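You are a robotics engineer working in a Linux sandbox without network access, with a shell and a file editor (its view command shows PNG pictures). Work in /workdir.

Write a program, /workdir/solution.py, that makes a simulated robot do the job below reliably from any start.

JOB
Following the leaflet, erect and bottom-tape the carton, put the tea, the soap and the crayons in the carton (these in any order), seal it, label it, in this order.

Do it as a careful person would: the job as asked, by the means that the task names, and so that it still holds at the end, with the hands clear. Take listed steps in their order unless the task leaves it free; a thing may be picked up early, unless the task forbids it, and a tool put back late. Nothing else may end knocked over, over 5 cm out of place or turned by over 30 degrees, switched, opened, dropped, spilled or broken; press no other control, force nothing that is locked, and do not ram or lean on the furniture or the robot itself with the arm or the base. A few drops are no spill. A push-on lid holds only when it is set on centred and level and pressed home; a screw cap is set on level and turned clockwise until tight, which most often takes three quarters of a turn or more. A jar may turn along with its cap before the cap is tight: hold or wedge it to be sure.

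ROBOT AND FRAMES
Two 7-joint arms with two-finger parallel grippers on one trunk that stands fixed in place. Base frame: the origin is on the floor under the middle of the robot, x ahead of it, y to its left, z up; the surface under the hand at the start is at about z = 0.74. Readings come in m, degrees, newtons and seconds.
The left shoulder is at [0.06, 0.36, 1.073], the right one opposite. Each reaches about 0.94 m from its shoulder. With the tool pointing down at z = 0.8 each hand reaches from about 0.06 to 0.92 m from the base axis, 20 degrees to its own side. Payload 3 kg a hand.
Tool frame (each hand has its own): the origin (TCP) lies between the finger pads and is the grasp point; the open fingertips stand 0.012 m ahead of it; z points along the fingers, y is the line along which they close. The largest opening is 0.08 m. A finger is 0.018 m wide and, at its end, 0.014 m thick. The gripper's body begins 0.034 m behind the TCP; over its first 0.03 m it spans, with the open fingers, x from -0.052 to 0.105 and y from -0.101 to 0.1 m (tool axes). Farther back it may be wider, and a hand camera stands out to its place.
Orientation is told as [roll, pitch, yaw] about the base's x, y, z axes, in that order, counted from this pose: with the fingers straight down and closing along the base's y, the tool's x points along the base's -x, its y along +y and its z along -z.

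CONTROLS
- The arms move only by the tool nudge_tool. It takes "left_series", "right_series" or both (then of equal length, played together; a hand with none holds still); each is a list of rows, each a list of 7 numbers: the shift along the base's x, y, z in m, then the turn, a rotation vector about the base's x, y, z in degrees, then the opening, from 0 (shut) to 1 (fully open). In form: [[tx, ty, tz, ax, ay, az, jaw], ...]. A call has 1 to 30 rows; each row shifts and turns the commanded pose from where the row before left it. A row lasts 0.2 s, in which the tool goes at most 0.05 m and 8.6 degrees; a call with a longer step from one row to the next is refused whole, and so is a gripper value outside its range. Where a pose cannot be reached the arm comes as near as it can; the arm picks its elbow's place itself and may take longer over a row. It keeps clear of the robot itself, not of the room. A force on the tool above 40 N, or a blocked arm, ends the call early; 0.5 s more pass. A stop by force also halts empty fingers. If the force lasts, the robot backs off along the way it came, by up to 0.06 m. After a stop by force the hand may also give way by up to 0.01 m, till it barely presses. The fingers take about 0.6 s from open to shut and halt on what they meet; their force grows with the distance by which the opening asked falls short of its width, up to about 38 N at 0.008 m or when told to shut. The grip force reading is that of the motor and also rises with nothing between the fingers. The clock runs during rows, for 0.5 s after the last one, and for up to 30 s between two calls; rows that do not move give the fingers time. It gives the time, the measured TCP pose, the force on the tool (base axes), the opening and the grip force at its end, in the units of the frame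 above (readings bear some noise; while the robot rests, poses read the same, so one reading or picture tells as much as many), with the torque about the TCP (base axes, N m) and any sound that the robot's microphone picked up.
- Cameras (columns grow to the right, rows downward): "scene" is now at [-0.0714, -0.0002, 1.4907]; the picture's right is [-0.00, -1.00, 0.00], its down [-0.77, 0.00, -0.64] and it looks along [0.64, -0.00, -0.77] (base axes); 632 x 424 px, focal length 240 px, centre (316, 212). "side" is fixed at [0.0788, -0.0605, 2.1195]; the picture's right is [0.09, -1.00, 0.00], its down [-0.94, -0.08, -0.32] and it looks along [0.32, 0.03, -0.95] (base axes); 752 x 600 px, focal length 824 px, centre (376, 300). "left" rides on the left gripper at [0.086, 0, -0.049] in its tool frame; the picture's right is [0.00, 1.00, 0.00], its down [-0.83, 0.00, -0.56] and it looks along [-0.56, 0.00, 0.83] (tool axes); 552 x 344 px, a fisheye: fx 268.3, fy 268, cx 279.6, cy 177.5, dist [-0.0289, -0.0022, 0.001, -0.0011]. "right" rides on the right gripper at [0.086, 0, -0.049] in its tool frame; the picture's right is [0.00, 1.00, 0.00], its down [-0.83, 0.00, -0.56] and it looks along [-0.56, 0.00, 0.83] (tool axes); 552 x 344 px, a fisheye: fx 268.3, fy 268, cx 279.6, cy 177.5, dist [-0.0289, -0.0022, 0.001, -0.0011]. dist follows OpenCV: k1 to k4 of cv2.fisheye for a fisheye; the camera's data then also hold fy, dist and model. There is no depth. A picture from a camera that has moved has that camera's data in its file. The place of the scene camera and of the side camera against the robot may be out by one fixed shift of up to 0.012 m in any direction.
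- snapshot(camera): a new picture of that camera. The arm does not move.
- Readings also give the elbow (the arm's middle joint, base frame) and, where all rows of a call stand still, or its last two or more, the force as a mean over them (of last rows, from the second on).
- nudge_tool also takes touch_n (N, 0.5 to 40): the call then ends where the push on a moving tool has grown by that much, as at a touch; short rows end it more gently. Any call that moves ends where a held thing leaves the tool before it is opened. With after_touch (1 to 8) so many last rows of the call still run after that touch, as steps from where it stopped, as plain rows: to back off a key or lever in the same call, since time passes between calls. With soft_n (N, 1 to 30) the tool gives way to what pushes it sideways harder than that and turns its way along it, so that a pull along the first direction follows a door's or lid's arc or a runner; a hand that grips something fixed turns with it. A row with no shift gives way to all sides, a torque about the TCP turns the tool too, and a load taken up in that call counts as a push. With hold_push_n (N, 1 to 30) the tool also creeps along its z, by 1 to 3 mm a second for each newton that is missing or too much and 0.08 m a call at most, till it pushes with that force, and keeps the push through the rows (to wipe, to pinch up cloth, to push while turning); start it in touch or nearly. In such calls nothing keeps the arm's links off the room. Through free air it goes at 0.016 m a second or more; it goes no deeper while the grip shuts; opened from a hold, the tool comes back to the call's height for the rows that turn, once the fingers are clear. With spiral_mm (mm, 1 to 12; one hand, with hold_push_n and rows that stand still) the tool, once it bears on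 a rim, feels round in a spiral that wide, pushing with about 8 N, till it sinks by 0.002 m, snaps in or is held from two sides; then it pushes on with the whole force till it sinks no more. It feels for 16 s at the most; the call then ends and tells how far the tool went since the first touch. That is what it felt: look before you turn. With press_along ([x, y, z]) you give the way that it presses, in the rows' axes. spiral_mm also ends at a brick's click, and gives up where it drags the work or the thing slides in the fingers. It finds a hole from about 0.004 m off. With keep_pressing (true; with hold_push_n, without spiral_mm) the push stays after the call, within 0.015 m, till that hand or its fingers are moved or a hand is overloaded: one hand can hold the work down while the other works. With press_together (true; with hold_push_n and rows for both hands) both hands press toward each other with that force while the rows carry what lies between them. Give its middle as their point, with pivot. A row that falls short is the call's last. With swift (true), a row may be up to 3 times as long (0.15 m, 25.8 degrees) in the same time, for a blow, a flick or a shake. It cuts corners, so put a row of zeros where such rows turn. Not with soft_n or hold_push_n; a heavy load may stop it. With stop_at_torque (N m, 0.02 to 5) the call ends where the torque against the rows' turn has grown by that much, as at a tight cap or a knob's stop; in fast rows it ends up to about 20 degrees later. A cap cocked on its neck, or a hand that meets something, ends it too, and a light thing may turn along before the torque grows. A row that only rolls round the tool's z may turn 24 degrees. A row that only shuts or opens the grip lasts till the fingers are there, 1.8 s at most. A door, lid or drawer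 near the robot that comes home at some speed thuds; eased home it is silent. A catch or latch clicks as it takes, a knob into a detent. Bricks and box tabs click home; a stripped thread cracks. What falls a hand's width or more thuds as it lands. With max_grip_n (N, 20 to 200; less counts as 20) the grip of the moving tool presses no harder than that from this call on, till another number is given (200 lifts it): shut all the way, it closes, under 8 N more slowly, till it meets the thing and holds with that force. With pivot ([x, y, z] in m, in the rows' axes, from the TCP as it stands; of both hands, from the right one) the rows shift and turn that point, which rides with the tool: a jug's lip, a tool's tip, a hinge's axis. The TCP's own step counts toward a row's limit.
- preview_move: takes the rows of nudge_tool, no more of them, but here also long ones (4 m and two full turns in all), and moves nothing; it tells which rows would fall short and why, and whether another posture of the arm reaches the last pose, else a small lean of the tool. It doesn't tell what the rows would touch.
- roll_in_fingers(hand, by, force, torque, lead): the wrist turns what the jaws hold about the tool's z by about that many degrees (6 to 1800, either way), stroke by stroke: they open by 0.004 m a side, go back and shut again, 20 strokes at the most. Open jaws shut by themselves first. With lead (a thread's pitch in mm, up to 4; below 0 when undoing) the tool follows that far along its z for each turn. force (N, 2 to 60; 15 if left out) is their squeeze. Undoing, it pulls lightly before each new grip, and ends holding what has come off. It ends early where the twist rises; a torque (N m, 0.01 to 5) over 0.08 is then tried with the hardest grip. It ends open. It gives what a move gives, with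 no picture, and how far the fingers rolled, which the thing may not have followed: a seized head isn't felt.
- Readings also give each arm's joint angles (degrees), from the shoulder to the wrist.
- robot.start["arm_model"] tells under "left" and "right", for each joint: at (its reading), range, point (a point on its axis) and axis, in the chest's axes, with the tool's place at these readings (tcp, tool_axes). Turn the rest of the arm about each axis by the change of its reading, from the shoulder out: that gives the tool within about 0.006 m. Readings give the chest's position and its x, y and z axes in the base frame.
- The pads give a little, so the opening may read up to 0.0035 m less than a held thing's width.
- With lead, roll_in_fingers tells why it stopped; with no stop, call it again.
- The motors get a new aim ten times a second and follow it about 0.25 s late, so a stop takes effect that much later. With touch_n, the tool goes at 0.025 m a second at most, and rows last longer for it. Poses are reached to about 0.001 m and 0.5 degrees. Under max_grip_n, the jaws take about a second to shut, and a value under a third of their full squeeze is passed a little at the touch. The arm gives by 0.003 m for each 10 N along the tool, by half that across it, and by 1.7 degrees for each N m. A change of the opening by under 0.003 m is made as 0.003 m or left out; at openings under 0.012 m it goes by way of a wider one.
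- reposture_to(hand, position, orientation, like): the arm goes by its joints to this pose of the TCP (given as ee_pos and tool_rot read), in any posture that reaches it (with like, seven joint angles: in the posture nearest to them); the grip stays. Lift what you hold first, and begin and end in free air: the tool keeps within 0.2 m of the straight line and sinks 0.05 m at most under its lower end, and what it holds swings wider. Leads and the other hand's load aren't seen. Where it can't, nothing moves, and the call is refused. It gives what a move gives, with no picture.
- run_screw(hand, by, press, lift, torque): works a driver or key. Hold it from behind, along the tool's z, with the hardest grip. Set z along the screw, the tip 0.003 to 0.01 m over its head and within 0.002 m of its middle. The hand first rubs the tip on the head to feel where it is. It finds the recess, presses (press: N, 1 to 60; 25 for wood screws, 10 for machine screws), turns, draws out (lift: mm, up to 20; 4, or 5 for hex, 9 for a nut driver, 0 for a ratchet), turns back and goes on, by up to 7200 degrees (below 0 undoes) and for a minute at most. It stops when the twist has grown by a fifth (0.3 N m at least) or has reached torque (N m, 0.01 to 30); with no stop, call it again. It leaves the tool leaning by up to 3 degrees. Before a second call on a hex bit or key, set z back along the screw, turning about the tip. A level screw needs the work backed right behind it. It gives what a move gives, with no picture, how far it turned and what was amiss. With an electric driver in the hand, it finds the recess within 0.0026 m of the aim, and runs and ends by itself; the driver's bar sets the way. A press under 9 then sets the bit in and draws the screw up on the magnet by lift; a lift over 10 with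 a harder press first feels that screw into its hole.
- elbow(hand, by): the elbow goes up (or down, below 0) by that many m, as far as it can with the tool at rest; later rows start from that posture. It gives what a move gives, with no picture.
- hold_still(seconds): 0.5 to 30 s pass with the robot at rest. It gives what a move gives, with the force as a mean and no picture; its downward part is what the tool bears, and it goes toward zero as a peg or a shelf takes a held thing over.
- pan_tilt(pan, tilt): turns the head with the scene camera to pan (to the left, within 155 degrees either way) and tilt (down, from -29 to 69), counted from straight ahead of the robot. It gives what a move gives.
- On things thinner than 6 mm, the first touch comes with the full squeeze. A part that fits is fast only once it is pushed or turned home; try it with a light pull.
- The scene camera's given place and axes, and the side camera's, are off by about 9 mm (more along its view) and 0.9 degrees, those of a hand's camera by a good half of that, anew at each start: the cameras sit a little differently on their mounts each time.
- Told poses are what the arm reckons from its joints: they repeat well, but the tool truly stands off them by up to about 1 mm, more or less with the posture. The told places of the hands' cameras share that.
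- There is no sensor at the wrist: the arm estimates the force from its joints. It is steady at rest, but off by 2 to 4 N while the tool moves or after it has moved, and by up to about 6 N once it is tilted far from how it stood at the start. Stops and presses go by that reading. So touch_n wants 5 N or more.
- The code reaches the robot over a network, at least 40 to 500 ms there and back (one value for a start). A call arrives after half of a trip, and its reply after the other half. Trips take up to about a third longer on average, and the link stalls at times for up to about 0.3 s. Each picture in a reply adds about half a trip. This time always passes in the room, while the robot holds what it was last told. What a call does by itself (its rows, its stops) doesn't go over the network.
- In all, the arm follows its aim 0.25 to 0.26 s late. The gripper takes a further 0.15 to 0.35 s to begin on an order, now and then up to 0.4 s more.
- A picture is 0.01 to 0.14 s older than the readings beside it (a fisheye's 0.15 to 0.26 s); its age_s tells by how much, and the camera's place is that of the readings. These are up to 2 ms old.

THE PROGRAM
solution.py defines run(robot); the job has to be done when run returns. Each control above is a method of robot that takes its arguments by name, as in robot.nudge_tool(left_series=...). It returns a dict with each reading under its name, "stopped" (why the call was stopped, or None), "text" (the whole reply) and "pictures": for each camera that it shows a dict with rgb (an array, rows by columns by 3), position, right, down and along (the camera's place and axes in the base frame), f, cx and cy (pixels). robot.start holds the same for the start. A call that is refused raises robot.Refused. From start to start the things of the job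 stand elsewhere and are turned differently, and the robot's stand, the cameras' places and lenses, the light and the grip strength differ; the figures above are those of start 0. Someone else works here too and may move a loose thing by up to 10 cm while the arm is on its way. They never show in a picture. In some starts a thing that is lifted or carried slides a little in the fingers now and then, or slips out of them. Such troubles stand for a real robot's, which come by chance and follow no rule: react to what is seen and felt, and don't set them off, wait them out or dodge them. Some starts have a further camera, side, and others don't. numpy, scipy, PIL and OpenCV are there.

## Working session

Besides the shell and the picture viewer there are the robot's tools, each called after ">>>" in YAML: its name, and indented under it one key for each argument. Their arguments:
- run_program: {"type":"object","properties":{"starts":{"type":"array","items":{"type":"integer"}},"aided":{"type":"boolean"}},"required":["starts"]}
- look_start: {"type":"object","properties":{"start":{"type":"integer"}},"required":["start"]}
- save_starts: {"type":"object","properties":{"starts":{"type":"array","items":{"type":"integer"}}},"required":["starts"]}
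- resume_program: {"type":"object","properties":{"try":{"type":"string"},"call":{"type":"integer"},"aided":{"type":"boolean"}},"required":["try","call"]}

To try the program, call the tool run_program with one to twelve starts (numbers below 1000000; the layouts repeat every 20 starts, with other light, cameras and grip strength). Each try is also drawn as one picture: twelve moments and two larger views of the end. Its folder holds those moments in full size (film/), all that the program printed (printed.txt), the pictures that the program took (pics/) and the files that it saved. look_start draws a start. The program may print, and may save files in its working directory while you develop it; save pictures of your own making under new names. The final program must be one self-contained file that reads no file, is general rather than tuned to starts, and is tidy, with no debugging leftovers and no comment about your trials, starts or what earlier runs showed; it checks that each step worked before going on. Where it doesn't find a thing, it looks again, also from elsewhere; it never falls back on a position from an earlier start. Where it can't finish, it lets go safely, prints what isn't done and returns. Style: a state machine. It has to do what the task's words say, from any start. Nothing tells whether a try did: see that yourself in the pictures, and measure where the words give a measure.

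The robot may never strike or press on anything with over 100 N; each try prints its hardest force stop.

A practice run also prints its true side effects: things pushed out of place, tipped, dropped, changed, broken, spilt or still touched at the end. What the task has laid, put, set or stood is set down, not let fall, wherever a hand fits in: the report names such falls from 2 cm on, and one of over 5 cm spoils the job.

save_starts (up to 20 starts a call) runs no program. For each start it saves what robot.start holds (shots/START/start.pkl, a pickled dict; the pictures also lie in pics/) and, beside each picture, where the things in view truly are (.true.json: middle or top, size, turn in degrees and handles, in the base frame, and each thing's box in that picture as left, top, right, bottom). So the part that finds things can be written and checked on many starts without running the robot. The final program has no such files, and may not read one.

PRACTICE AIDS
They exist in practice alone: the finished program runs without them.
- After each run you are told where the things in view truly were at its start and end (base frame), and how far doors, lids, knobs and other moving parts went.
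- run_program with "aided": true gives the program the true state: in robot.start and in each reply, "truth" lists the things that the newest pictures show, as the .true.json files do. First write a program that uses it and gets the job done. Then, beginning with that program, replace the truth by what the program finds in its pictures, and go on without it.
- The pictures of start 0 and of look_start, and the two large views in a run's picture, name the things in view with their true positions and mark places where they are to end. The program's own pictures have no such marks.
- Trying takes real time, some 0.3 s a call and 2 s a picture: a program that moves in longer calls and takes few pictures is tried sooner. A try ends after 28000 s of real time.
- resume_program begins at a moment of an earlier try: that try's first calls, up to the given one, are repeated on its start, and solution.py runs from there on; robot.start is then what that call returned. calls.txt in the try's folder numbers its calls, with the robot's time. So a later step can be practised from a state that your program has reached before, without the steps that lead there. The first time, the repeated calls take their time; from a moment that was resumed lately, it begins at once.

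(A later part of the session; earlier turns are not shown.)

```bash
cd /workdir && cat src/d_job.py
```

```text
# ---------------------------------------------------------------------------- the job

class Job:
    """The state machine. Each state is a method that returns the name of the next one.

    It begins with survey > make_room > lay_out > stand_up. From there on, inspect looks at the carton
    after each step and picks the next one, or the same one again:
      erecting   square, place_tube
      shutting   spread, fold_ends, fold_sides, centre
      taping     take_gun > tape > return_gun > check_gun (> tip_gun, slide_gun, turn_gun, flip_gun if it fell), check_tape
      packing    turn_over, spread, pack; then shutting and taping once more
      labelling  check_label > place_parcel > take_label > stick_label > dab_label, finish
    Any trouble leads to recover, too much of it to give_up.
    """

    STEPS = ('erect the carton', 'tape the bottom', *(f'pack the {name}' for name in GOODS), 'tape the top', 'label the carton')
    MOST_VISITS = {'inspect': 200, 'check_gun': 60, 'recover': 20}      # to any other state: 9

    def __init__(self, robot):
        self.arms = Arms(robot)
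        self.eyes = Eyes(robot, self.arms)
        self.state, self.failed, self.visits, self.done = 'survey', None, Counter(), set()
        self.layout = self.flat = None
        self.carton = self.before = None                # the carton as last seen or expected, and as it was before the step
        self.good_home = None                           # the pose in which the good in the hand was taken up
        self.gun = self.gripped_hub = None              # where the gun last lay while it is in use, and how it is held
        self.gun_lie = 'hub up'
        self.doubted = None                             # the spot of a thing that the last look before a grip did not find
        self.packed, self.sounded_right, self.dabbed = {}, False, False

    def run(self):
        while self.state:
            self.visits[self.state] += 1
            if self.visits[self.state] > self.MOST_VISITS.get(self.state, 9):
                self.state = 'give_up'
            try:
                self.state = getattr(self, self.state)()
            except (Trouble, self.arms.robot.Refused) as trouble:
                print(f'{self.state}: {trouble}')
                self.failed, self.state = self.state, 'recover'
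        missing = [step for step in self.STEPS if step not in self.done] + ['put the tape gun back'] * bool(self.gun)
        print('Not done: ' + ', '.join(missing) if missing else 'The carton is packed, sealed and labelled.')

    def expect(self, **changes):
        self.before, self.carton = self.carton, self.carton._replace(**changes)

    def look_at_carton(self):
        """Measures the carton. Tells whether it stands."""
        seen = self.eyes.carton(*filter(None, (self.carton, self.before)))
        self.flat, self.carton, self.before = (None, seen, None) if isinstance(seen, Carton) else (seen, None, None)
        return self.carton is not None

    def askew(self):
        return self.carton.end == 'bottom' and self.carton.skew < 83 and max(self.carton.flaps) < 20

    def inspect(self):
        if not self.look_at_carton():
            return 'lay_out'
        box, _, flaps, end = self.carton
        if flaps == SEALED:
            return 'check_tape'
        if self.askew():
            return 'square' if box.heading > 35 else 'place_tube'
        self.done.add('erect the carton')
        if min(flaps) > (40 if self.visits['fold_sides'] < 4 else 30):
            return 'take_gun' if box.near(self.layout.work, 0.01, 5) or self.visits['centre'] > 2 else 'centre'
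        if not box.near(self.layout.work, *((0.015, 5) if end == 'bottom' and abs(flaps[2]) < 10 else (0.05, 20))):
            return 'place_tube'
        if end == 'top':
            self.layout.open_carton = box
            for name in [name for name in self.layout.goods if self.eyes.holds(box, name) and self.visits['pack']]:
                self.packed[name] = self.layout.goods.pop(name)
                self.done.add(f'pack the {name}')
            if self.layout.goods:
                return 'pack' if max(flaps[2:]) < -52 else 'spread'
        if min(flaps[:2]) < 40:
            return 'fold_ends' if max(flaps[2:]) < -23 else 'spread'
        return 'fold_sides'

    def check_tape(self):
        """The seam is seen taped shut. If a tab is in doubt it is taped once more, and if the doubt stays it is reported."""
        box, _, _, end = self.carton
        if f'tape the {end}' in self.done or self.sounded_right and self.eyes.taped(box, RIM[end]):
            self.done.add(f'tape the {end}')
        elif self.visits['tape'] < 2:
            return 'take_gun'
        return 'turn_over' if end == 'bottom' else 'check_label'

    def check_label(self):
        if not self.eyes.labelled(label_place(self.carton.box), RIM['top'] + CARD):
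            return 'place_parcel'
        if not self.dabbed:
            return 'dab_label'
        self.done.add('label the carton')
        return 'finish'

    def finish(self):
        self.arms.park()

    # ---- trouble

    def confirm(self, name, spot, in_place):
        """Ends the step if the last look before a grip misses the thing, unless it has just been measured there anew."""
        doubted, self.doubted = self.doubted, None
        if not in_place and not (doubted and doubted.near(spot, 0.005, 180)):
            self.doubted = spot
            raise Trouble(f'someone has moved the {name}')

    def holds_gun(self):
        return self.gripped_hub is not None and self.arms.holds('left')

    def withdraw(self):
        """Puts a good in the hand back, and takes the hands away from the work."""
        arms = self.arms
        arms.wait(1)                                    # fingers that have lost a thing take a moment to shut
        if arms.holds('right') and self.good_home:
            self.set_down(self.good_home)
        free = [h for h in HANDS if not (h == 'left' and self.holds_gun())]
        arms.go(**{h: [arms.aim[h].opened(min(arms.width(h) / 0.08 + 0.2, 1))] for h in free})
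        arms.go(**{h: [arms.aim[h].shifted(-0.015 * arms.aim[h].R[:, 2])] for h in free}, exact=False)
        arms.park(*free)

    def recover(self):
        self.withdraw()
        if self.holds_gun():
            return 'return_gun'
        if self.gun and self.failed != 'check_gun':
            return 'check_gun'
        return 'inspect' if self.carton else 'make_room' if self.layout and self.layout.work else 'survey'

    def give_up(self):
        for action in self.withdraw, self.drop_nothing, self.withdraw:
            with suppress(Trouble, self.arms.robot.Refused):
                action()

    def drop_nothing(self):
        """Lowers whatever the hands still hold till it rests on something."""
        self.gripped_hub = self.good_home = None
        for hand in filter(self.arms.holds, HANDS):
            self.arms.lower(hand, self.arms.aim[hand].at_height(0.02))

    # ---- getting ready

    def survey(self):
        self.layout, self.flat = self.eyes.survey()
        self.layout.choose_places(self.flat)
        return 'make_room'

    def make_room(self):
        names = self.layout.in_the_way()
        if not names:
            return 'lay_out'
        name = max(names, key=lambda name: round(self.layout.best_grip(name, MOVING)[2], 3))
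        self.layout.goods[name] = self.eyes.good(name, self.layout.goods[name])
        if name in self.layout.in_the_way():
            self.put_aside(name)
        return 'make_room'

    def put_aside(self, name):
        pose, spot, room = self.layout.best_grip(name, MOVING)
        if room < 0.001:
            return self.drag(name)
        goal, room = self.layout.free_place(name)
        if room < 0:
            raise Trouble(f'there is no room to put the {name} aside')
        self.take_good(name, pose)
        self.set_down(Pose(goal.world(spot.local(pose.p)), goal.axes @ spot.axes.T @ pose.R, pose.jaw))
        self.layout.goods[name].spot = goal
        if not self.eyes.good_in_place(name, self.layout.goods[name]):
            self.layout.goods[name] = self.eyes.good(name, self.layout.goods[name])

    def drag(self, name):
        arms, (pose, shift) = self.arms, self.layout.best_drag(name)
        arms.travel(right=pose.raised(0.02))
        arms.press('right', pose, 9)
        arms.move('right', arms.aim['right'].shifted(shift), step=0.006)

    def take_good(self, name, pose):
        good = self.layout.goods[name]
        self.arms.travel(right=pose.raised(0.05))
        self.confirm(name, good.spot, self.eyes.good_in_place(name, good))
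        self.arms.move('right', pose, step=0.015)
        if abs(self.arms.grip('right', 0.0) - good.size[1]) > 0.006:
            raise Trouble(f'the fingers have missed the {name}')
        self.good_home = pose

    def set_down(self, pose):
        self.arms.travel(right=pose.raised(0.02).opened(None))
        self.arms.lower('right', pose.raised(0.001))
        self.arms.grip('right', pose.jaw)
        self.good_home = None
        self.arms.move('right', pose.raised(0.1))

    # ---- erecting the carton

    def lay_out(self):
        """Slides the flat carton under the left fingertips to where it is opened, its bottom flaps toward the robot."""
        arms, goal = self.arms, self.layout.stand.moved(by=-90)
        self.flat = flat = self.eyes.flat(self.flat)
        if flat.near(goal, 0.025, 10):
            return 'stand_up'
        by = wrap(goal.heading - flat.heading)
        by += 3 * np.sign(by)                           # the card lags behind the fingers
        yaw = -60 - by / 2
        if not flat.near(goal, 0.04, 180):              # both fingers bear only if they slide abreast
            yaw += wrap(heading_of(goal.origin - flat.origin) - yaw, 180)
            yaw += 180 * (yaw < -185) - 180 * (yaw > 55)
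            by = np.clip(yaw + by, -185, 55) - yaw
        way = [flat] + [Spot(goal.x, goal.y, flat.heading + part) for part in np.linspace(0, by, 7)]
        self.flat = way[-1]
        way = [touching(spot(0.02, 0, 0.011), leaning(level(yaw + spot.heading - flat.heading), 0), 1.0) for spot in way]
        arms.park('right')
        arms.travel(left=way[0].raised(0.025))
        self.confirm('flat carton', flat, self.eyes.flat_in_place(flat))
        arms.slide('left', way, 11)
        return 'lay_out'

    def stand_up(self):
        """Lifts a bottom flap, stands the carton up by it and swings it open once, after which it stands by itself."""
        arms, flat, stand = self.arms, self.flat, self.layout.stand
        arms.travel(left=pinning(flat, 0.025), right=lifting_flap(flat, 3, 0.082).raised(0.02))
        arms.go([pinning(flat, 0.002)], [lifting_flap(flat, 3, 0.082)], step=0.005)
        arms.move('right', *[lifting_flap(flat, a, 0.066) for a in (3, 12, 25, 40, 55)],
                  lifting_flap(flat, 65, 0.064), lifting_flap(flat, 65, 0.042), step=0.006)
        grip = arms.aim['right']._replace(p=flat(0.049, -0.049 - 0.047 * cos(65), 0.01 + 0.047 * sin(65)), jaw=0.0)
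        arms.move('right', grip, step=0.008)
        if not 0.0015 < arms.grip('right', 0.0) < 0.006:
            raise Trouble('the bottom flap is not between the fingers')
        self.before, self.carton = flat, Carton(stand.moved(by=72), 40, (0, 0, 0, -27), 'bottom')
        swinging, holding = opening(stand, 3)
        ready = swinging.shifted(0.02 * stand.a)
        arms.move('left', arms.aim['left'].raised(0.05), ready.shifted(0.1 * stand.n))
        arms.move('right', Pose(grip.p + 0.08 * UP + 0.03 * flat.n, lifting_flap(flat, 0, 0).R), holding.raised(0.015), step=0.02)
        arms.move('right', holding.raised(0.015), holding.raised(0.015), holding, step=0.005)
        arms.move('left', ready, step=0.02)
        arms.go(*zip(*[opening(stand, skew) for skew in np.linspace(3, 90, 10)]), step=0.008)
        arms.wait(2)
        arms.go(*zip(*[opening(stand, skew) for skew in np.linspace(90, 35, 6)]), step=0.008)
        arms.grip('right', 0.5)
        arms.go([arms.aim['left'].shifted(0.08 * stand.n)], [arms.aim['right'].raised(0.07)])
        return 'inspect'

    def square(self):
        """Pushes the sharp corners together well past square, so that the tube springs back to square."""
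        box, skew, *_ = self.carton
        self.carton = self.carton._replace(box=Spot(box.x, box.y, heading_of(LENGTH * box.a + WIDTH * level(box.heading + skew)) - 35), skew=88)
        self.arms.travel(**dict(zip(HANDS, squeezing(box, skew, skew, 0.03))))
        self.arms.go(*zip(*[squeezing(box, skew, angle) for angle in np.linspace(skew, 135, 10)]), step=0.008)
        self.arms.wait(2)
        self.arms.go(*zip(*[squeezing(box, skew, angle) for angle in np.linspace(135, 60, 6)]), step=0.008)
        return 'inspect'

    def place_tube(self):
        """Takes the tube by its front flap to the work place, or back to where it can be squared."""
        arms, carton = self.arms, self.carton
        goal = self.layout.stand.moved(by=52) if self.askew() else self.layout.work
        way = [holding_front_flap(carton.box.toward(goal, share), *carton[1:]) for share in np.linspace(0, 1, 10)]
        arms.park('right')
        arms.travel(left=way[0].opened(0.6))
        if arms.grip('left', 0.0) < 0.0015:
            raise Trouble('the front flap is not between the fingers')
        arms.move('left', *[pose.raised(0.002) for pose in way], way[-1], step=0.02)
        arms.grip('left', 0.4)
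        self.carton = carton._replace(box=goal)
        return 'inspect'

    # ---- shutting an end

    def spread(self):
        """Bends the long flaps outward, clear of the short ones; at the top so far that the hand can reach in."""
        arms, box, rim = self.arms, self.carton.box, RIM[self.carton.end]
        room_below = min(block.gap(sheet(box, 0.2, 0.27, 0.068, 0.02)) for block in self.layout.fixed_blocks()) > 0
        most, rest = (80, 38) if self.carton.end == 'bottom' else (115, 67) if room_below else (107, 61)
        start = -vec(*self.carton.flaps[2:])
        levers = np.interp(start - start[::-1], (-25, 0, 25), (0.058, 0.053, 0.042))   # evens out the two pushes, or the tube would slide

        def both(angles):
            return [[spreading(box, rim, side, angle, lever) for angle in column]
                    for side, column, lever in zip((1, -1), np.transpose(angles), levers)]

        arms.travel(**{h: way[0] for h, way in zip(HANDS, both([start - 14]))})
        arms.go(*both([np.minimum(start + by, most) for by in np.linspace(0, most - start.min(), 14)]))
        arms.wait(1 if self.carton.end == 'bottom' else 4)
        arms.go(*both([(angle, angle) for angle in np.linspace(most, rest - 20, 5)]))
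        self.carton = self.carton._replace(flaps=(0, 0, -rest, -rest))
        return 'inspect'

    def fold_ends(self):
        """Folds a short flap in by pressing on its edge, which pins the light carton to the table meanwhile."""
< truncated lines 291-296 >
...(left=Arms.PARK['left'], right=way[0].raised(0.015))
        self.arms.move('right', *way, step=0.004)
        self.arms.move('right', *[folding_end(box, rim, end, angle, 0.059, 0.013) for angle in (100, 110)], step=0.008)
        self.arms.move('right', *[folding_end(box, rim, end, angle, 0.075) for angle in range(90, 39, -10)], step=0.015)
        flaps[standing] = 54
        self.carton = self.carton._replace(flaps=tuple(flaps))
        return 'inspect'

    def fold_sides(self):
        """Folds the long flaps over the short ones, which are held down for it, and creases them."""
        arms, box, rim = self.arms, self.carton.box, RIM[self.carton.end]
        starts = {h: max(angle - 15, -80) for h, angle in zip(HANDS, self.carton.flaps[2:])}
        arms.travel(left=beside_flap(box, rim, 1, starts['left']), right=holding_ends(box, rim, -0.08))
        if max(self.carton.flaps[2:]) < 25:
            arms.move('right', holding_ends(box, rim, 0.02), step=0.01)
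        for hand, side in SIDE.items():
            if hand == 'right':
                arms.travel(right=beside_flap(box, rim, side, starts[hand]))
            way = [folding_side(box, rim, side, angle) for angle in np.linspace(starts[hand], 90, 14)]
            arms.move(hand, *way, way[-1].raised(-0.007), step=0.008)
        arms.wait(8)
        arms.go(*[[folding_side(box, rim, side, angle) for angle in (75, 60, 45, 30, 10)] for side in (1, -1)])
        self.carton = self.carton._replace(flaps=(88, 88, 48, 48))
        return 'inspect'

    def slide(self, goal):
        """Slides the carton between both hands."""
        box, rim = self.carton.box, RIM[self.carton.end]

        def both(spot, gap):
            return [[pushing(spot, rim, side, gap)] for side in (1, -1)]

        self.arms.travel(**{h: way[0] for h, way in zip(HANDS, both(box, 0.012))})
        self.arms.go(*both(box, -0.002), step=0.005)
        self.carton = self.carton._replace(box=goal)
        self.arms.go(*both(goal, -0.002), step=0.01)
        self.arms.go(*both(goal, 0.012), step=0.01)
        return 'inspect'

    def centre(self):
        return self.slide(self.layout.work)

    # ---- taping

    def gun_way(self):
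        """From over the gun's place to beside the carton. The gun is rolled on edge first, where its weight cannot twist it."""
        box, lying = self.carton.box, gripping_gun(self.gun, 44)
        on_edge, hanging = taping(box.moved(left=0.1), RIM['bottom'], ((0.14, 0.18, 150, 0), (0.0, 0.1, 100, 0)))
        return lying.at_height(0.2), on_edge._replace(p=vec(0.62, self.layout.gun.y / 2 + 0.12, TABLE + 0.44)), hanging

    def grip_handle(self, *way):
        self.arms.move('left', *way, step=0.01)
        if not 0.018 < self.arms.grip('left', 0.0) < 0.038:
            raise Trouble("the gun's handle is not between the fingers")

    def lift_gun(self):
        arms, gun = self.arms, self.gun
        pose = gripping_gun(gun).opened(0.55)
        behind = pose.shifted(-0.012 * gun.a)
        arms.travel(left=behind.raised(0.06)._replace(R=turn(30 * UP) @ pose.R))
        arms.move('left', behind.raised(0.06))
        self.confirm('tape gun', gun, self.eyes.gun_in_place(gun))
        self.grip_handle(behind, pose)
        self.gripped_hub = self.eyes.hub()
        arms.move('left', *[gripping_gun(gun, rolled) for rolled in range(4, 45, 4)], exact=False)

    def take_gun(self):
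        in_use = self.gun
        self.gun, self.gun_lie = self.eyes.gun(in_use or self.layout.gun)
        if not in_use:                                  # its place is where it is found, at a heading that the wrist can take
            self.layout.gun = Spot(self.gun.x, self.gun.y, np.clip(self.gun.heading, -3, 30))
        if self.gun_lie != 'hub up' or not self.gun.near(self.layout.gun, 0.1, 10):
            return 'check_gun'
        self.lift_gun()
        lifted, on_edge, hanging = self.gun_way()
        self.arms.move('left', lifted, on_edge, step=0.025, exact=False)
        self.arms.straighten('left')
        self.arms.cross('left', hanging)
        return 'tape'

    def tape(self):
        """Runs the gun up the near wall, along the seam and down the far wall, while the right hand holds the carton."""
        arms, box, rim = self.arms, self.carton.box, RIM[self.carton.end]
        if not self.eyes.carton(self.carton, busy='left').box.near(box, 0.008, 3):
            raise Trouble('the carton has been moved')
        slip = self.eyes.gun_slip(self.gripped_hub)
        if (abs(slip) > (0.01, 4)).any():
            raise Trouble('the gun has slipped in the fingers')
        slip[1] += 1.5                                  # the twist at the near wall makes it pivot
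        twist = np.interp(arms.reading['left_grasp_force'], (20, 38), (22, 15))

        def roll(way, step):
            arms.move('left', *taping(box, rim, way, slip, twist, self.carton.skew), step=step)
            return arms.heard

        arms.heard = ''
        arms.travel(right=holding_seam(box, rim, -0.06))
        arms.press('right', holding_seam(box, rim, 0.004), 25)
        self.expect(flaps=SEALED)
        roll(TAPE_START, 0.025)
        self.sounded_right = False
        caught = 'rip' in roll(TAPE_NEAR, 0.005)
        roll(TAPE_CORNER, 0.005)
        slip = self.eyes.gun_slip(self.gripped_hub)
        landing = taping(box, rim, TAPE_LAND, slip)[0]
        arms.press('left', landing.raised(0.005), arms.force('left')[2] + 10)
        felt = vec(arms.aim['left'].p[2] - landing.p[2], 0)
        slip += felt
        roll(TAPE_LAND, 0.005)
        clear = holding_lid(box, rim, -0.05)
        arms.move('right', arms.aim['right'].raised(0.02), arms.aim['right'].raised(0.04).shifted(-0.14 * box.n),
                  clear.shifted(0.06 * box.a - 0.12 * box.n))
        slip = self.eyes.gun_slip(self.gripped_hub) + felt
        roll(TAPE_TOP, 0.008)
        arms.move('right', clear)
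        arms.press('right', holding_lid(box, rim, 0.004), 20)
        slip = self.eyes.gun_slip(self.gripped_hub) + felt + (0, 1)
        torn = 'snap' in roll(TAPE_FAR, 0.005)
        arms.heard = ''
        for stage in TAPE_CUT:
            if 'snap' in roll([stage], 0.005):
                self.sounded_right = caught and not torn
                break
        roll([(*stage[:3], 0), *TAPE_END], 0.02)
        arms.park('right')
        return 'return_gun'

    def return_gun(self):
        _, on_edge, hanging = self.gun_way()
        self.arms.move('left', self.arms.aim['left'].at_height(hanging.p[2] - TABLE - 0.02), exact=False)
        if self.arms.aim['left'].R[2, 0] < -0.4:
            self.arms.cross('left', hanging)
            self.arms.cross('left', on_edge)
        self.gun = self.layout.gun
        pose = gripping_gun(self.gun)
        self.arms.move('left', pose.raised(0.15), pose.raised(0.06), step=0.025, exact=False)
        self.arms.lower('left', pose)
        self.arms.grip('left', 0.55)
        self.arms.move('left', self.arms.aim['left'].shifted(-0.012 * self.gun.a))
        return 'check_gun'

    def check_gun(self):
        """Sees that the gun lies at its place. If it has fallen, picks the next step that brings it back."""
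        self.gripped_hub = None
        self.gun, self.gun_lie = self.eyes.gun(self.gun, 0.34)      # from above its handle, should that stand up
        goal = self.gun_goal()
        if self.gun_lie in STANCES:
            remedy = 'tip_gun'
        elif (abs(self.gun(*GUN_ROLL) - goal(*GUN_ROLL))[:2] > (0.13, 0.06)).any():
            remedy = 'slide_gun'
        elif not self.gun.near(goal, 0.03, 8):
            remedy = 'turn_gun'
        elif self.gun_lie == 'hub down':
            remedy = 'flip_gun'
        else:
            self.gun = None
            return 'inspect'
        return remedy if self.visits[remedy] < 6 else 'inspect'

    def gun_goal(self):
        return self.layout.flipping_place() if self.gun_lie == 'hub down' else self.layout.gun

    def lead_gun(self, ways):
        """Takes the gun by its handle along the easiest of some ways, without lifting it."""
        way = self.layout.easiest(self.carton, ways)
        self.arms.travel(left=way[0].raised(0.04))
        self.grip_handle(way[0])
        self.arms.move('left', *[pose.opened(None) for pose in way], step=0.015)
        self.arms.grip('left', way[0].jaw)
        return 'check_gun'

    def tip_gun(self):
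        margins = {side: self.layout.table.margin(self.gun(0, side * 0.09)) for side in (-1, 1)}
        sides = [side for side in margins if margins[side] >= min(0.04, max(margins.values()))]
        return self.lead_gun([tipping_gun(self.gun, self.gun_lie, *how) for how in product(sides, STANCES[self.gun_lie].facings)])

    def slide_gun(self):
        """Slides the gun under the fingertips to where the hand has room on its handle."""
        goal = self.gun_goal()
        ways = [sliding_gun(self.gun, goal, *how) for how in product((0, -20, 20, -40), range(-180, 121, 15))]
        way = self.layout.easiest(self.carton, ways)
        self.arms.travel(left=way[0].raised(0.03))
        self.arms.slide('left', way, 12)
        self.gun = goal
        return 'check_gun'

    def turn_gun(self):
        gun, self.gun = self.gun, self.gun_goal()
        return self.lead_gun([turning_gun(gun, gun.toward(self.gun, share), self.gun_lie, facing)
                              for share, facing in product((1, 0.5), (-1, 1))])

    def flip_gun(self):
        """Hangs the gun from the end of its handle, which swivels between the pads, and trails it down on its other side."""
        arms, nose = self.arms, self.gun.moved(0.156, HANDLE_SIDE['hub down'])
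        facing = min((1, -1), key=lambda facing: strain('left', *raising_gun(nose, facing, 0)[:2]))
        up = [raising_gun(nose, facing, angle) for angle in np.linspace(0, 90, 13)]
        down = [raising_gun(nose.moved(angle / 1000), -facing, angle) for angle in (90, *range(56, -1, -8))]
        arms.travel(left=up[0].raised(0.04).opened(0.55))
        self.grip_handle(up[0])
        arms.move('left', *up, up[-1].raised(0.01), step=0.015, exact=False)
        arms.move('left', down[0].raised(0.01), *down, step=0.015, exact=False)
        arms.grip('left', 0.55)
        return 'check_gun'

    # ---- turning it upright and packing it

    def turn_over(self):
        """Clamps the carton between the open fingertips of both hands and turns it end over end."""
        arms, box, work = self.arms, self.carton.box, self.layout.work

        def both(*stages):
            return [[clamping(box.toward(work, stage[0] / 180), side, *stage) for stage in stages] for side in (1, -1)]

        arms.travel(**{h: way[0] for h, way in zip(HANDS, both((0, 0.02)))})
        arms.go(*both((0, -0.005)), step=0.005)
        self.expect(box=work, skew=180 - self.carton.skew, flaps=(0, 0, 0, 0), end='top')
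        arms.go(*both(*[(turned, -0.005, 0.008) for turned in np.linspace(0, 180, 30)]))
        arms.go(*both((180, -0.005)), step=0.004)
        arms.go(*both((180, 0.025)), step=0.01)
        self.visits = Counter(turn_over=self.visits['turn_over'])
        return 'inspect'

    def pack(self):
        arms, layout, box = self.arms, self.layout, self.carton.box
        name = next(iter(layout.goods))
        good = layout.goods[name] = self.eyes.good(name, layout.goods[name])
        style, (ahead, yaw) = packing_style(name, good.size), BERTHS[name]
        pose, _, room = layout.best_grip(name, [style])
        if room < 0.003:
            self.put_aside(name)
            return 'pack'
        arms.park('left')
        self.take_good(name, pose)
        floor = 2 * CARD + (self.packed['soap'].size[2] if name == 'crayons' else 0)
        down = Pose(box(ahead, 0, max(0.069, floor + good.size[2] + style.over_top - 0.002)), leaning(level(box.heading + yaw), 0))
        arms.travel(right=down.raised(0.035))
        arms.lower('right', down)
        arms.grip('right', pose.jaw)
        self.good_home = None
        arms.move('right', down.at_height(0.26))
        return 'inspect'

    # ---- labelling

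    def place_parcel(self):
        """Slides the sealed carton between both hands to where it leaves room at the feeder."""
        self.arms.park('left')
        box, self.layout.label = self.carton.box, self.eyes.label(self.layout.label)
        goal = self.layout.labelling_place(box)
        if box.near(goal, 0.015, 180) or self.visits['place_parcel'] > 3:
            return 'take_label'
        return self.slide(goal)

    def take_label(self):
        """Pinches the end of the label that stands out of the feeder and peels it off."""
        arms, label, top = self.arms, self.layout.label, FEEDER[2]
        ready = holding_label(label, -0.08, top + 0.005, 0.4)
        arms.travel(right=ready)
        arms.move('right', holding_label(label, -0.04, top + 0.005), holding_label(label, -0.04, top + 0.013), step=0.006)
        arms.move('right', holding_label(label, -0.042, top + 0.017, 0.2))
        arms.move('right', holding_label(label, -0.044, top + 0.021, 0.0))
        arms.grip('right', 0.0)
        arms.move('right', holding_label(label, -0.04, top + 0.09), step=0.005)
        arms.move('right', holding_label(label, -0.04, top + 0.2))
        if arms.width('right') < 0.00005:
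            raise Trouble('the label is not between the fingers')
        return 'stick_label'

    def stick_label(self):
        """Sets the label's free end on the front flap, pins it there and lets go."""
        seen = self.eyes.carton(self.carton, busy='right')
        if not seen.box.near(self.carton.box, 0.005, 2):
            self.carton = seen
        arms, label, lid = self.arms, label_place(self.carton.box), RIM['top'] + CARD
        start = laying_label(label, lid, 0)
        arms.travel(left=pressing_label(label, 0.04, -0.16, lid + 0.04))
        arms.move('right', start.raised(0.1), start.raised(0.015))
        arms.move('right', start, laying_label(label, lid, 0.02), step=0.004)
        arms.move('left', pressing_label(label, 0.04, -0.012, lid + 0.03), step=0.02)
        arms.go([pressing_label(label, 0.04, -0.012, lid - 0.002)], [laying_label(label, lid, 0.04)], step=0.004)
        arms.grip('right', 0.25)
        arms.move('right', arms.aim['right'].shifted(-0.04 * label.a), step=0.004)
        arms.move('right', arms.aim['right'].shifted(0.14 * label.n + 0.03 * UP))
        return 'dab_label'

    def dab_label(self):
        arms, label, lid = self.arms, label_place(self.carton.box), RIM['top'] + CARD
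        if np.linalg.norm(arms.aim['left'].p - label(up=lid)) > 0.06:
            arms.travel(left=pressing_label(label, 0.04, 0, lid + 0.02))
        for left in (0, -0.02, 0.02):
            arms.move('left', *[pressing_label(label, ahead, left, lid + height)
                                for ahead in np.linspace(0.04, -0.04, 5) for height in (0.02, 0.003, -0.002, -0.002, 0.02)], step=0.012)
        self.dabbed = True
        return 'inspect'


def run(robot):
    Job(robot).run()
```

View /workdir/runs/099_start126/film.png

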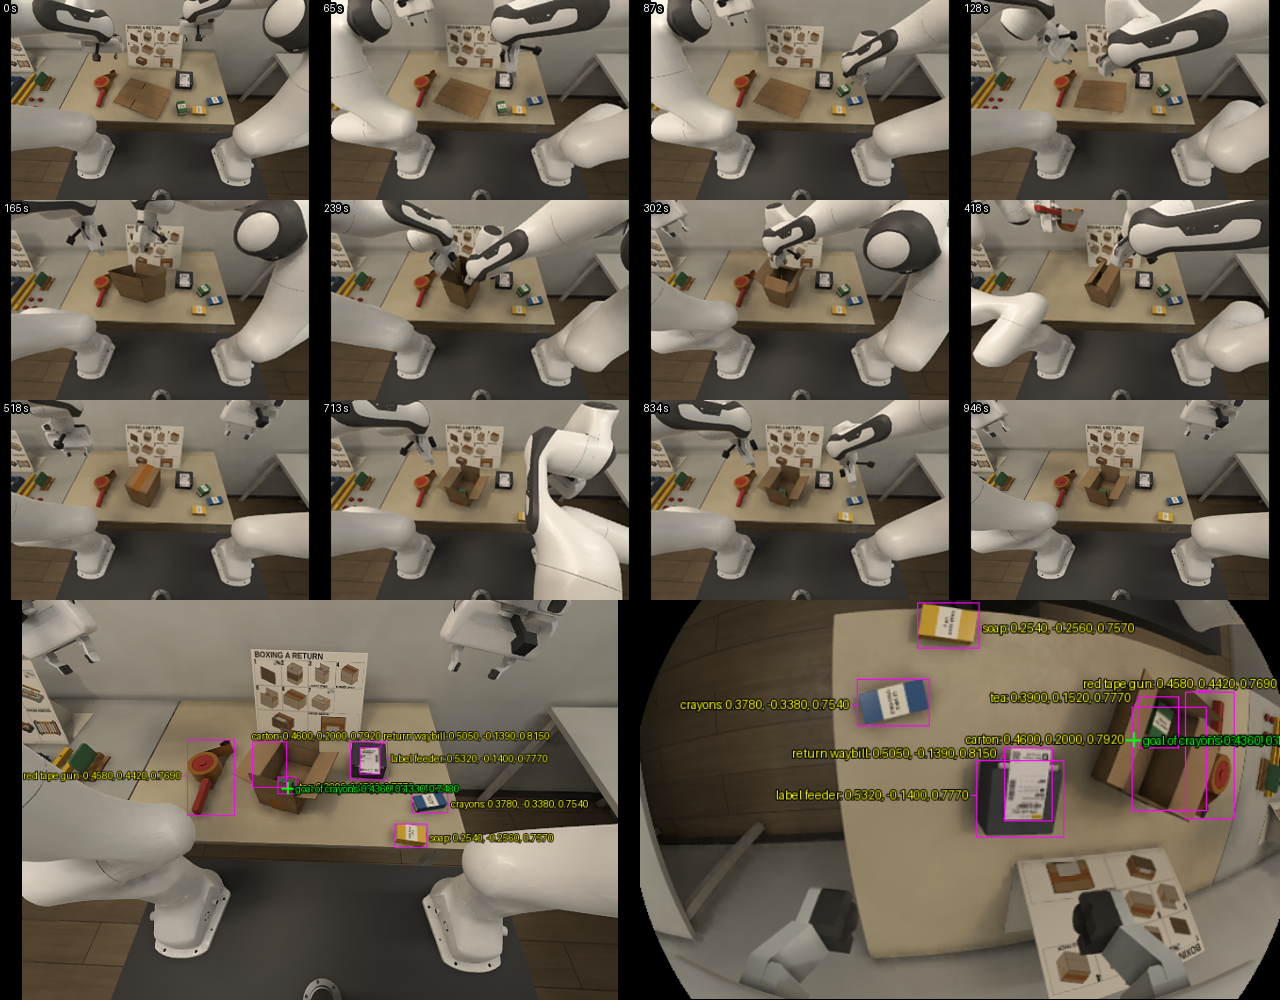

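```bash
cd /workdir && cat src/a_base.py
```

```text
"""Erects, bottom-tapes, packs, seals and labels a carton with two arms.

The job is a state machine (class Job). Every state measures what it works on with the hand
cameras, acts, checks the outcome and names the next state. Lengths are in m, angles in degrees.
"""
from collections import Counter, namedtuple
from contextlib import suppress
from copy import copy
from itertools import combinations, permutations, product

import cv2
import numpy as np
from scipy.optimize import least_squares
from scipy.spatial.transform import Rotation

# ---------------------------------------------------------------------------- sizes of things

TABLE = 0.74
LENGTH, WIDTH, CARD, FLAP = 0.204, 0.144, 0.0035, 0.071     # carton, between the middles of its walls
RIM = {'bottom': 0.172, 'top': 0.103}                       # height of the long hinges of the end that is up
FLAT = (0.344, 0.243)                                       # the carton as it lies folded
GOODS = {'tea': (0.075, 0.05, 0.06), 'soap': (0.085, 0.052, 0.034), 'crayons': (0.1, 0.048, 0.028)}
LABEL = (0.113, 0.066)
FEEDER = (0.118, 0.12, 0.075)
LEAFLET, LEAFLET_SLOPE = (0.193, 0.42, 0.265), 0.5
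GUN_GRIP = np.array([-0.026, -0.016, 0.029])                # on the handle, from the lying gun's middle
GUN_ROLL = np.array([0.046, 0.008, 0.057])                  # on top of its roll, likewise
HANDLE_SIDE = {'hub up': -0.016, 'hub down': 0.018}         # how far the handle lies left of that middle
ROLLER = np.array([0.168, -0.037, 0.0])                     # the gun's roller, from the grip
HUB, HUB_RADIUS = np.array([0.067, -0.024, -0.026]), 0.036  # the hub of its roll, in the gripping tool's axes
Stance = namedtuple('Stance', 'pitch grip facings tilt')    # of the gun on edge, about its roll, and how a hand can tilt it
STANCES = {'on its back': Stance(20, (-0.115, 0, 0.038), (-1,), 36), 'on its head': Stance(-52, (-0.09, 0, 0.21), (-1, 1), 55)}
LENS = np.array([0.086, 0.0, -0.049])                       # a hand's camera, in the tool's axes
HANDS = ('left', 'right')
SIDE = {'left': 1, 'right': -1}

# ---------------------------------------------------------------------------- geometry

X, Y, UP = np.eye(3)
SHOULDER = {hand: np.array([0.06, 0.36 * side, 1.073]) for hand, side in SIDE.items()}
DOWN = np.diag([-1.0, 1.0, -1.0])                           # the tool's axes with the fingers straight down


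def vec(*parts):
    return np.array(parts, float)


def unit(v):
    return v / np.maximum(np.linalg.norm(v, axis=-1, keepdims=True), 1e-12)


def sin(angle):
    return np.sin(np.radians(angle))


def cos(angle):
    return np.cos(np.radians(angle))


def acos(value):
    return np.degrees(np.arccos(np.clip(value, -1, 1)))


def wrap(angle, period=360):
    return (angle + period / 2) % period - period / 2


def level(angle):
    """The level unit vector with this heading."""
    return np.array([cos(angle), sin(angle), 0 * angle]).T


def heading_of(v):
    return np.degrees(np.arctan2(v[..., 1], v[..., 0]))


def turn(rotation_vector):
    return Rotation.from_rotvec(rotation_vector, degrees=True).as_matrix()


def turn_between(start, end):
    return Rotation.from_matrix(end @ start.T).as_rotvec(degrees=True)


class Spot:
    """A place on the table with a heading: a points ahead, n to the left. Calling it gives a point."""

    def __init__(self, x, y, heading):
        self.x, self.y, self.heading = x, y, heading
        self.origin, self.a, self.n = vec(x, y, TABLE), level(heading), level(heading + 90)
        self.axes = np.stack([self.a, self.n, UP], 1)

    def __call__(self, ahead=0.0, left=0.0, up=0.0):
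        return self.origin + self.axes @ vec(ahead, left, up)

    def __iter__(self):
        return iter((self.x, self.y, self.heading))

    def world(self, points):
        return self.origin + np.asarray(points) @ self.axes.T

    def local(self, points):
        return (points - self.origin) @ self.axes

    def moved(self, ahead=0.0, left=0.0, by=0.0):
        return Spot(*self(ahead, left)[:2], self.heading + by)

    def toward(self, other, share):
        x, y, _ = self.origin + share * (other.origin - self.origin)
        return Spot(x, y, self.heading + share * wrap(other.heading - self.heading))

    def near(self, other, distance, angle):
        return (np.linalg.norm(self.origin - other.origin) < distance
                and abs(wrap(self.heading - other.heading)) <= angle)


class Pose(namedtuple('Pose', 'p R jaw', defaults=[None])):
    """The TCP, the tool's axes and the opening (None: as it is)."""

    def shifted(self, by):
        return self._replace(p=self.p + by)

    def raised(self, by):
        return self.shifted(by * UP)

    def at_height(self, height):
        return self.raised(TABLE + height - self.p[2])

    def opened(self, jaw):
        return self._replace(jaw=jaw)


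def tool_axes(z, x):
    z = unit(z)
    x = unit(x - z * (x @ z))
    return np.stack([x, np.cross(z, x), z], 1)


def leaning(toward, angle, camera_up=False):
    """Fingers tilted from straight down toward a level direction; the camera is behind or above them."""
    side = 1 if camera_up else -1
    return tool_axes(toward * sin(angle) - UP * cos(angle), side * (toward * cos(angle) + UP * sin(angle)))


def touching(point, R, jaw=None, with_part=(0, 0, 0.012)):
    """The pose that brings a part of the hand (by default the fingertips) to a point."""
    return Pose(point - R @ vec(*with_part), R, jaw)


def looking(eye, target, ahead=None):
    """The pose that puts the hand's camera at eye, aimed at target, the fingers on the side ahead."""
    along = unit(target - eye)
    ahead = unit(along * vec(1, 1, 0)) if ahead is None else ahead
    down = unit(ahead - along * (ahead @ along))
    R = tool_axes(0.827 * along - 0.562 * down, -0.562 * along - 0.827 * down)
    return touching(eye, R, 1.0, LENS)


# ---------------------------------------------------------------------------- moving the arms

def posture(hand, p, R):
    """The seven joint angles with which an arm, its elbow up, takes a pose (or many places p)."""
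    upper, lower = 0.3266, 0.3928                   # shoulder to elbow to wrist
    flange = p - 0.207 * R[:, 2] - SHOULDER[hand]
    forearm, under = unit(flange * (1, 1, 0)), -UP
    for _ in range(6):
        across = forearm @ R[:, :2]
        bent = np.where(((forearm - under / 2) @ R[:, :2] * across).sum(-1) < 0, -1, 1)     # the wrist bends a little backward too
        back = -unit(across) * bent[..., None]
        wrist = flange + 0.088 * back @ R[:, :2].T
        out, reach = unit(wrist * (1, 1, 0)), np.clip(np.linalg.norm(wrist, axis=-1), 0.1, 0.719)
        slope = acos(unit(wrist)[..., 2])
        lean = slope - acos((reach ** 2 + upper ** 2 - lower ** 2) / (2 * reach * upper)) - 14.6
        pitch = slope + acos((reach ** 2 + lower ** 2 - upper ** 2) / (2 * reach * lower)) + 12.1
        forearm, under = (sin(angle)[..., None] * out + cos(angle)[..., None] * UP for angle in (pitch, pitch + 90))
    mirror = -SIDE[hand]
    return np.stack([mirror * heading_of(out), lean, 0 * lean, pitch - lean,
                     mirror * np.degrees(np.arctan2(bent * (np.cross(forearm, under) @ R[:, 2]), bent * (under @ R[:, 2]))),
                     bent * acos(forearm @ R[:, 2]), wrap(45 - mirror * heading_of(back)) - 45], -1)


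def strain(hand, p, R):
    """0 where an arm takes a pose with ease, about 1 where one of its joints comes to its end."""
    _, _, _, elbow, twist, bend, last = np.moveaxis(posture(hand, p, R), -1, 0)
    return np.max([(90 - elbow) / 45, (65 - elbow) / 20, (elbow - 158) / 14, (abs(twist) - 125) / 35, (-10 - bend) / 20,
                   (abs(last + 45) - 135) / 30, 0 * elbow], 0)


class Trouble(Exception):
    """A step did not go as meant."""


class Arms:
    """Moves the hands through lists of poses and keeps the newest readings."""

    MIDDLE_YAW = {'left': -40, 'right': 25}     # a hand never turns through the yaw opposite to this
    PARK = {'left': looking(vec(0.4, 0.6, 1.24), vec(0.56, 0.44, TABLE), X),
            'right': looking(vec(0.38, -0.32, 1.24), vec(0.56, -0.22, TABLE), X)}

    def __init__(self, robot):
        self.robot, self.reading, self.heard = robot, robot.start, ''
        self.aim = {h: self.pose(h).opened(min(1.0, self.width(h) / 0.08)) for h in HANDS}

    def pose(self, hand):
        R = Rotation.from_euler('xyz', self.reading[hand + '_tool_rot'], degrees=True).as_matrix() @ DOWN
        return Pose(vec(*self.reading[hand + '_ee_pos']), R)

    def width(self, hand):
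        return self.reading[hand + '_width']

    def force(self, hand):
        return vec(*self.reading[hand + '_wrist_force'])

    def holds(self, hand):
        return self.aim[hand].jaw == 0 and self.width(hand) > 0.012

    def call(self, control, **arguments):
        self.reading = getattr(self.robot, control)(**arguments)
        self.heard += ' '.join(line for line in self.reading['text'].splitlines() if line.startswith('heard'))
        if self.reading['stopped']:
            self.aim = {h: self.pose(h).opened(self.aim[h].jaw) for h in HANDS}
            raise Trouble(self.reading['stopped'])

    def wait(self, seconds):
        self.call('hold_still', seconds=seconds)

    def tilt_and_yaw(self, hand, R):
        axis = np.cross(-UP, R[:, 2])
        tilt = unit(axis) * np.degrees(np.arctan2(np.linalg.norm(axis), -R[2, 2]))
        yaw = heading_of(-turn(-tilt) @ R[:, 0])
        return vec(tilt[0], tilt[1], self.MIDDLE_YAW[hand] + wrap(yaw - self.MIDDLE_YAW[hand]))

    def between(self, hand, start, end, count):
        """count poses that lead from start to end, the tilt and the yaw changing evenly."""
        a, b = self.tilt_and_yaw(hand, start.R), self.tilt_and_yaw(hand, end.R)
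        jaw = start.jaw if end.jaw is None else end.jaw
        poses = []
        for share in np.arange(1, count + 1) / count:
            v = a + share * (b - a)
            poses.append(Pose(start.p + share * (end.p - start.p), turn(v * (1, 1, 0)) @ turn(v * UP) @ DOWN, jaw))
        return poses

    def go(self, left=(), right=(), step=0.04, exact=True, **options):
        """Both hands pass their poses in time with each other, at most step a row."""
        ways = {h: list(way) for h, way in zip(HANDS, (left, right)) if len(way)}
        paths = {h: [self.aim[h]] for h in ways}
        for i in range(max(map(len, ways.values()))):
            ends = {h: way[min(i, len(way) - 1)] for h, way in ways.items()}
            count = 1
            for h, end in ends.items():
                start = paths[h][-1]
                change = self.tilt_and_yaw(h, end.R) - self.tilt_and_yaw(h, start.R)
                count = max(count, np.linalg.norm(end.p - start.p) / step, (np.hypot(*change[:2]) + abs(change[2])) / 8)
            for h, end in ends.items():
                paths[h] += self.between(h, paths[h][-1], end, int(np.ceil(count)))
        self.follow({h: path[1:] for h, path in paths.items()}, exact, **options)

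    def follow(self, paths, exact, **options):
        while any(paths.values()):
            series = {}
            for h in paths:
                part, paths[h] = [self.aim[h]] + paths[h][:30], paths[h][30:]
                series[h + '_series'] = [[*map(float, b.p - a.p), *map(float, turn_between(a.R, b.R)), float(b.jaw)]
                                         for a, b in zip(part, part[1:])]
                self.aim[h] = part[-1]
            self.call('nudge_tool', **series, **options)
            short = [h for h in paths if any(key.startswith(h + ' hand out of reach') for key in self.reading)]
            for h in short:
                meant, self.aim[h] = self.aim[h], self.pose(h).opened(self.aim[h].jaw)
                miss = np.linalg.norm(meant.p - self.aim[h].p) + np.linalg.norm(turn_between(meant.R, self.aim[h].R)) / 500
                if miss > (0.012 if exact else 0.1):
                    raise Trouble(f'the {h} hand cannot reach its pose')
            if short and any(paths.values()):
                return self.go(**paths, exact=exact, **options)

    def move(self, hand, *poses, **options):
        self.go(**{hand: poses}, **options)

    def grip(self, hand, jaw):
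        self.move(hand, self.aim[hand].opened(jaw))
        return self.width(hand)

    def lower(self, hand, pose):
        """Brings what a hand holds down to a pose, or till it rests on something: it may have slid in the fingers."""
        with suppress(Trouble):
            self.move(hand, pose.opened(None), step=0.003, touch_n=16)

    def press(self, hand, pose, force):
        """Brings a hand down on something at about this pose, till it bears on it with that force."""
        self.move(hand, pose.raised(0.006), step=0.015)
        self.move(hand, pose.raised(-0.001), step=0.003)
        for _ in range(6):
            missing = force - self.force(hand)[2]
            if missing < 3:
                return
            self.move(hand, self.aim[hand].raised(-min(missing / 3500, 0.004)), step=0.002)
        raise Trouble(f'there is nothing under the {hand} hand')

    def slide(self, hand, way, force):
        """Presses the fingertips on a thing and takes it along a way over the table."""
        self.press(hand, way[0], force)
        self.move(hand, *[pose.shifted(self.aim[hand].p - way[0].p) for pose in way], step=0.02)
        self.move(hand, way[-1].raised(0.05))

    def travel(self, exact=True, **goals):
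        """Hands rise clear of everything on the table, swing over their goals and come down to them."""
        low = {h: [self.aloft(self.aim[h])] for h in goals if self.aim[h].p[2] < TABLE + 0.31}
        if low:
            self.go(**low, exact=False)
        for h in [h for h in goals if not self.swing(h, self.aloft(goals[h]))]:
            self.cross(h, self.aloft(goals[h]))
        self.go(**{h: [goal] for h, goal in goals.items()}, exact=exact)

    @staticmethod
    def aloft(pose):
        return pose.at_height(max(0.33, pose.p[2] - TABLE))

    def swing(self, hand, pose):
        """Goes to a pose by the joints and so sheds the crooked posture that builds up over rows. Tells whether it could."""
        joints = posture(hand, pose.p, pose.R)
        if np.linalg.norm(pose.p - self.aim[hand].p) < 0.03 and abs(joints - self.reading[hand + '_joint angles']).max() < 15:
            return True
        try:
            self.call('reposture_to', hand=hand, position=pose.p.tolist(), like=joints.tolist(),
                      orientation=Rotation.from_matrix(pose.R @ DOWN).as_euler('xyz', degrees=True).tolist())
        except self.robot.Refused:
            return False
        self.aim[hand] = pose.opened(self.aim[hand].jaw)
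        return True

    def cross(self, hand, pose):
        """Goes through free air: by the joints if that can be done, else by rows."""
        if not self.swing(hand, pose):
            self.move(hand, pose, exact=False)
            self.straighten(hand)

    def straighten(self, hand):
        self.call('elbow', hand=hand, by=0.3)
        self.swing(hand, self.aim[hand])

    def park(self, *hands):
        """Takes hands out of the way, to where they overlook the table."""
        away = [h for h in hands or HANDS if np.linalg.norm(self.aim[h].p - self.PARK[h].p) > 0.005]
        if away:
            self.travel(**{h: self.PARK[h] for h in away})
```

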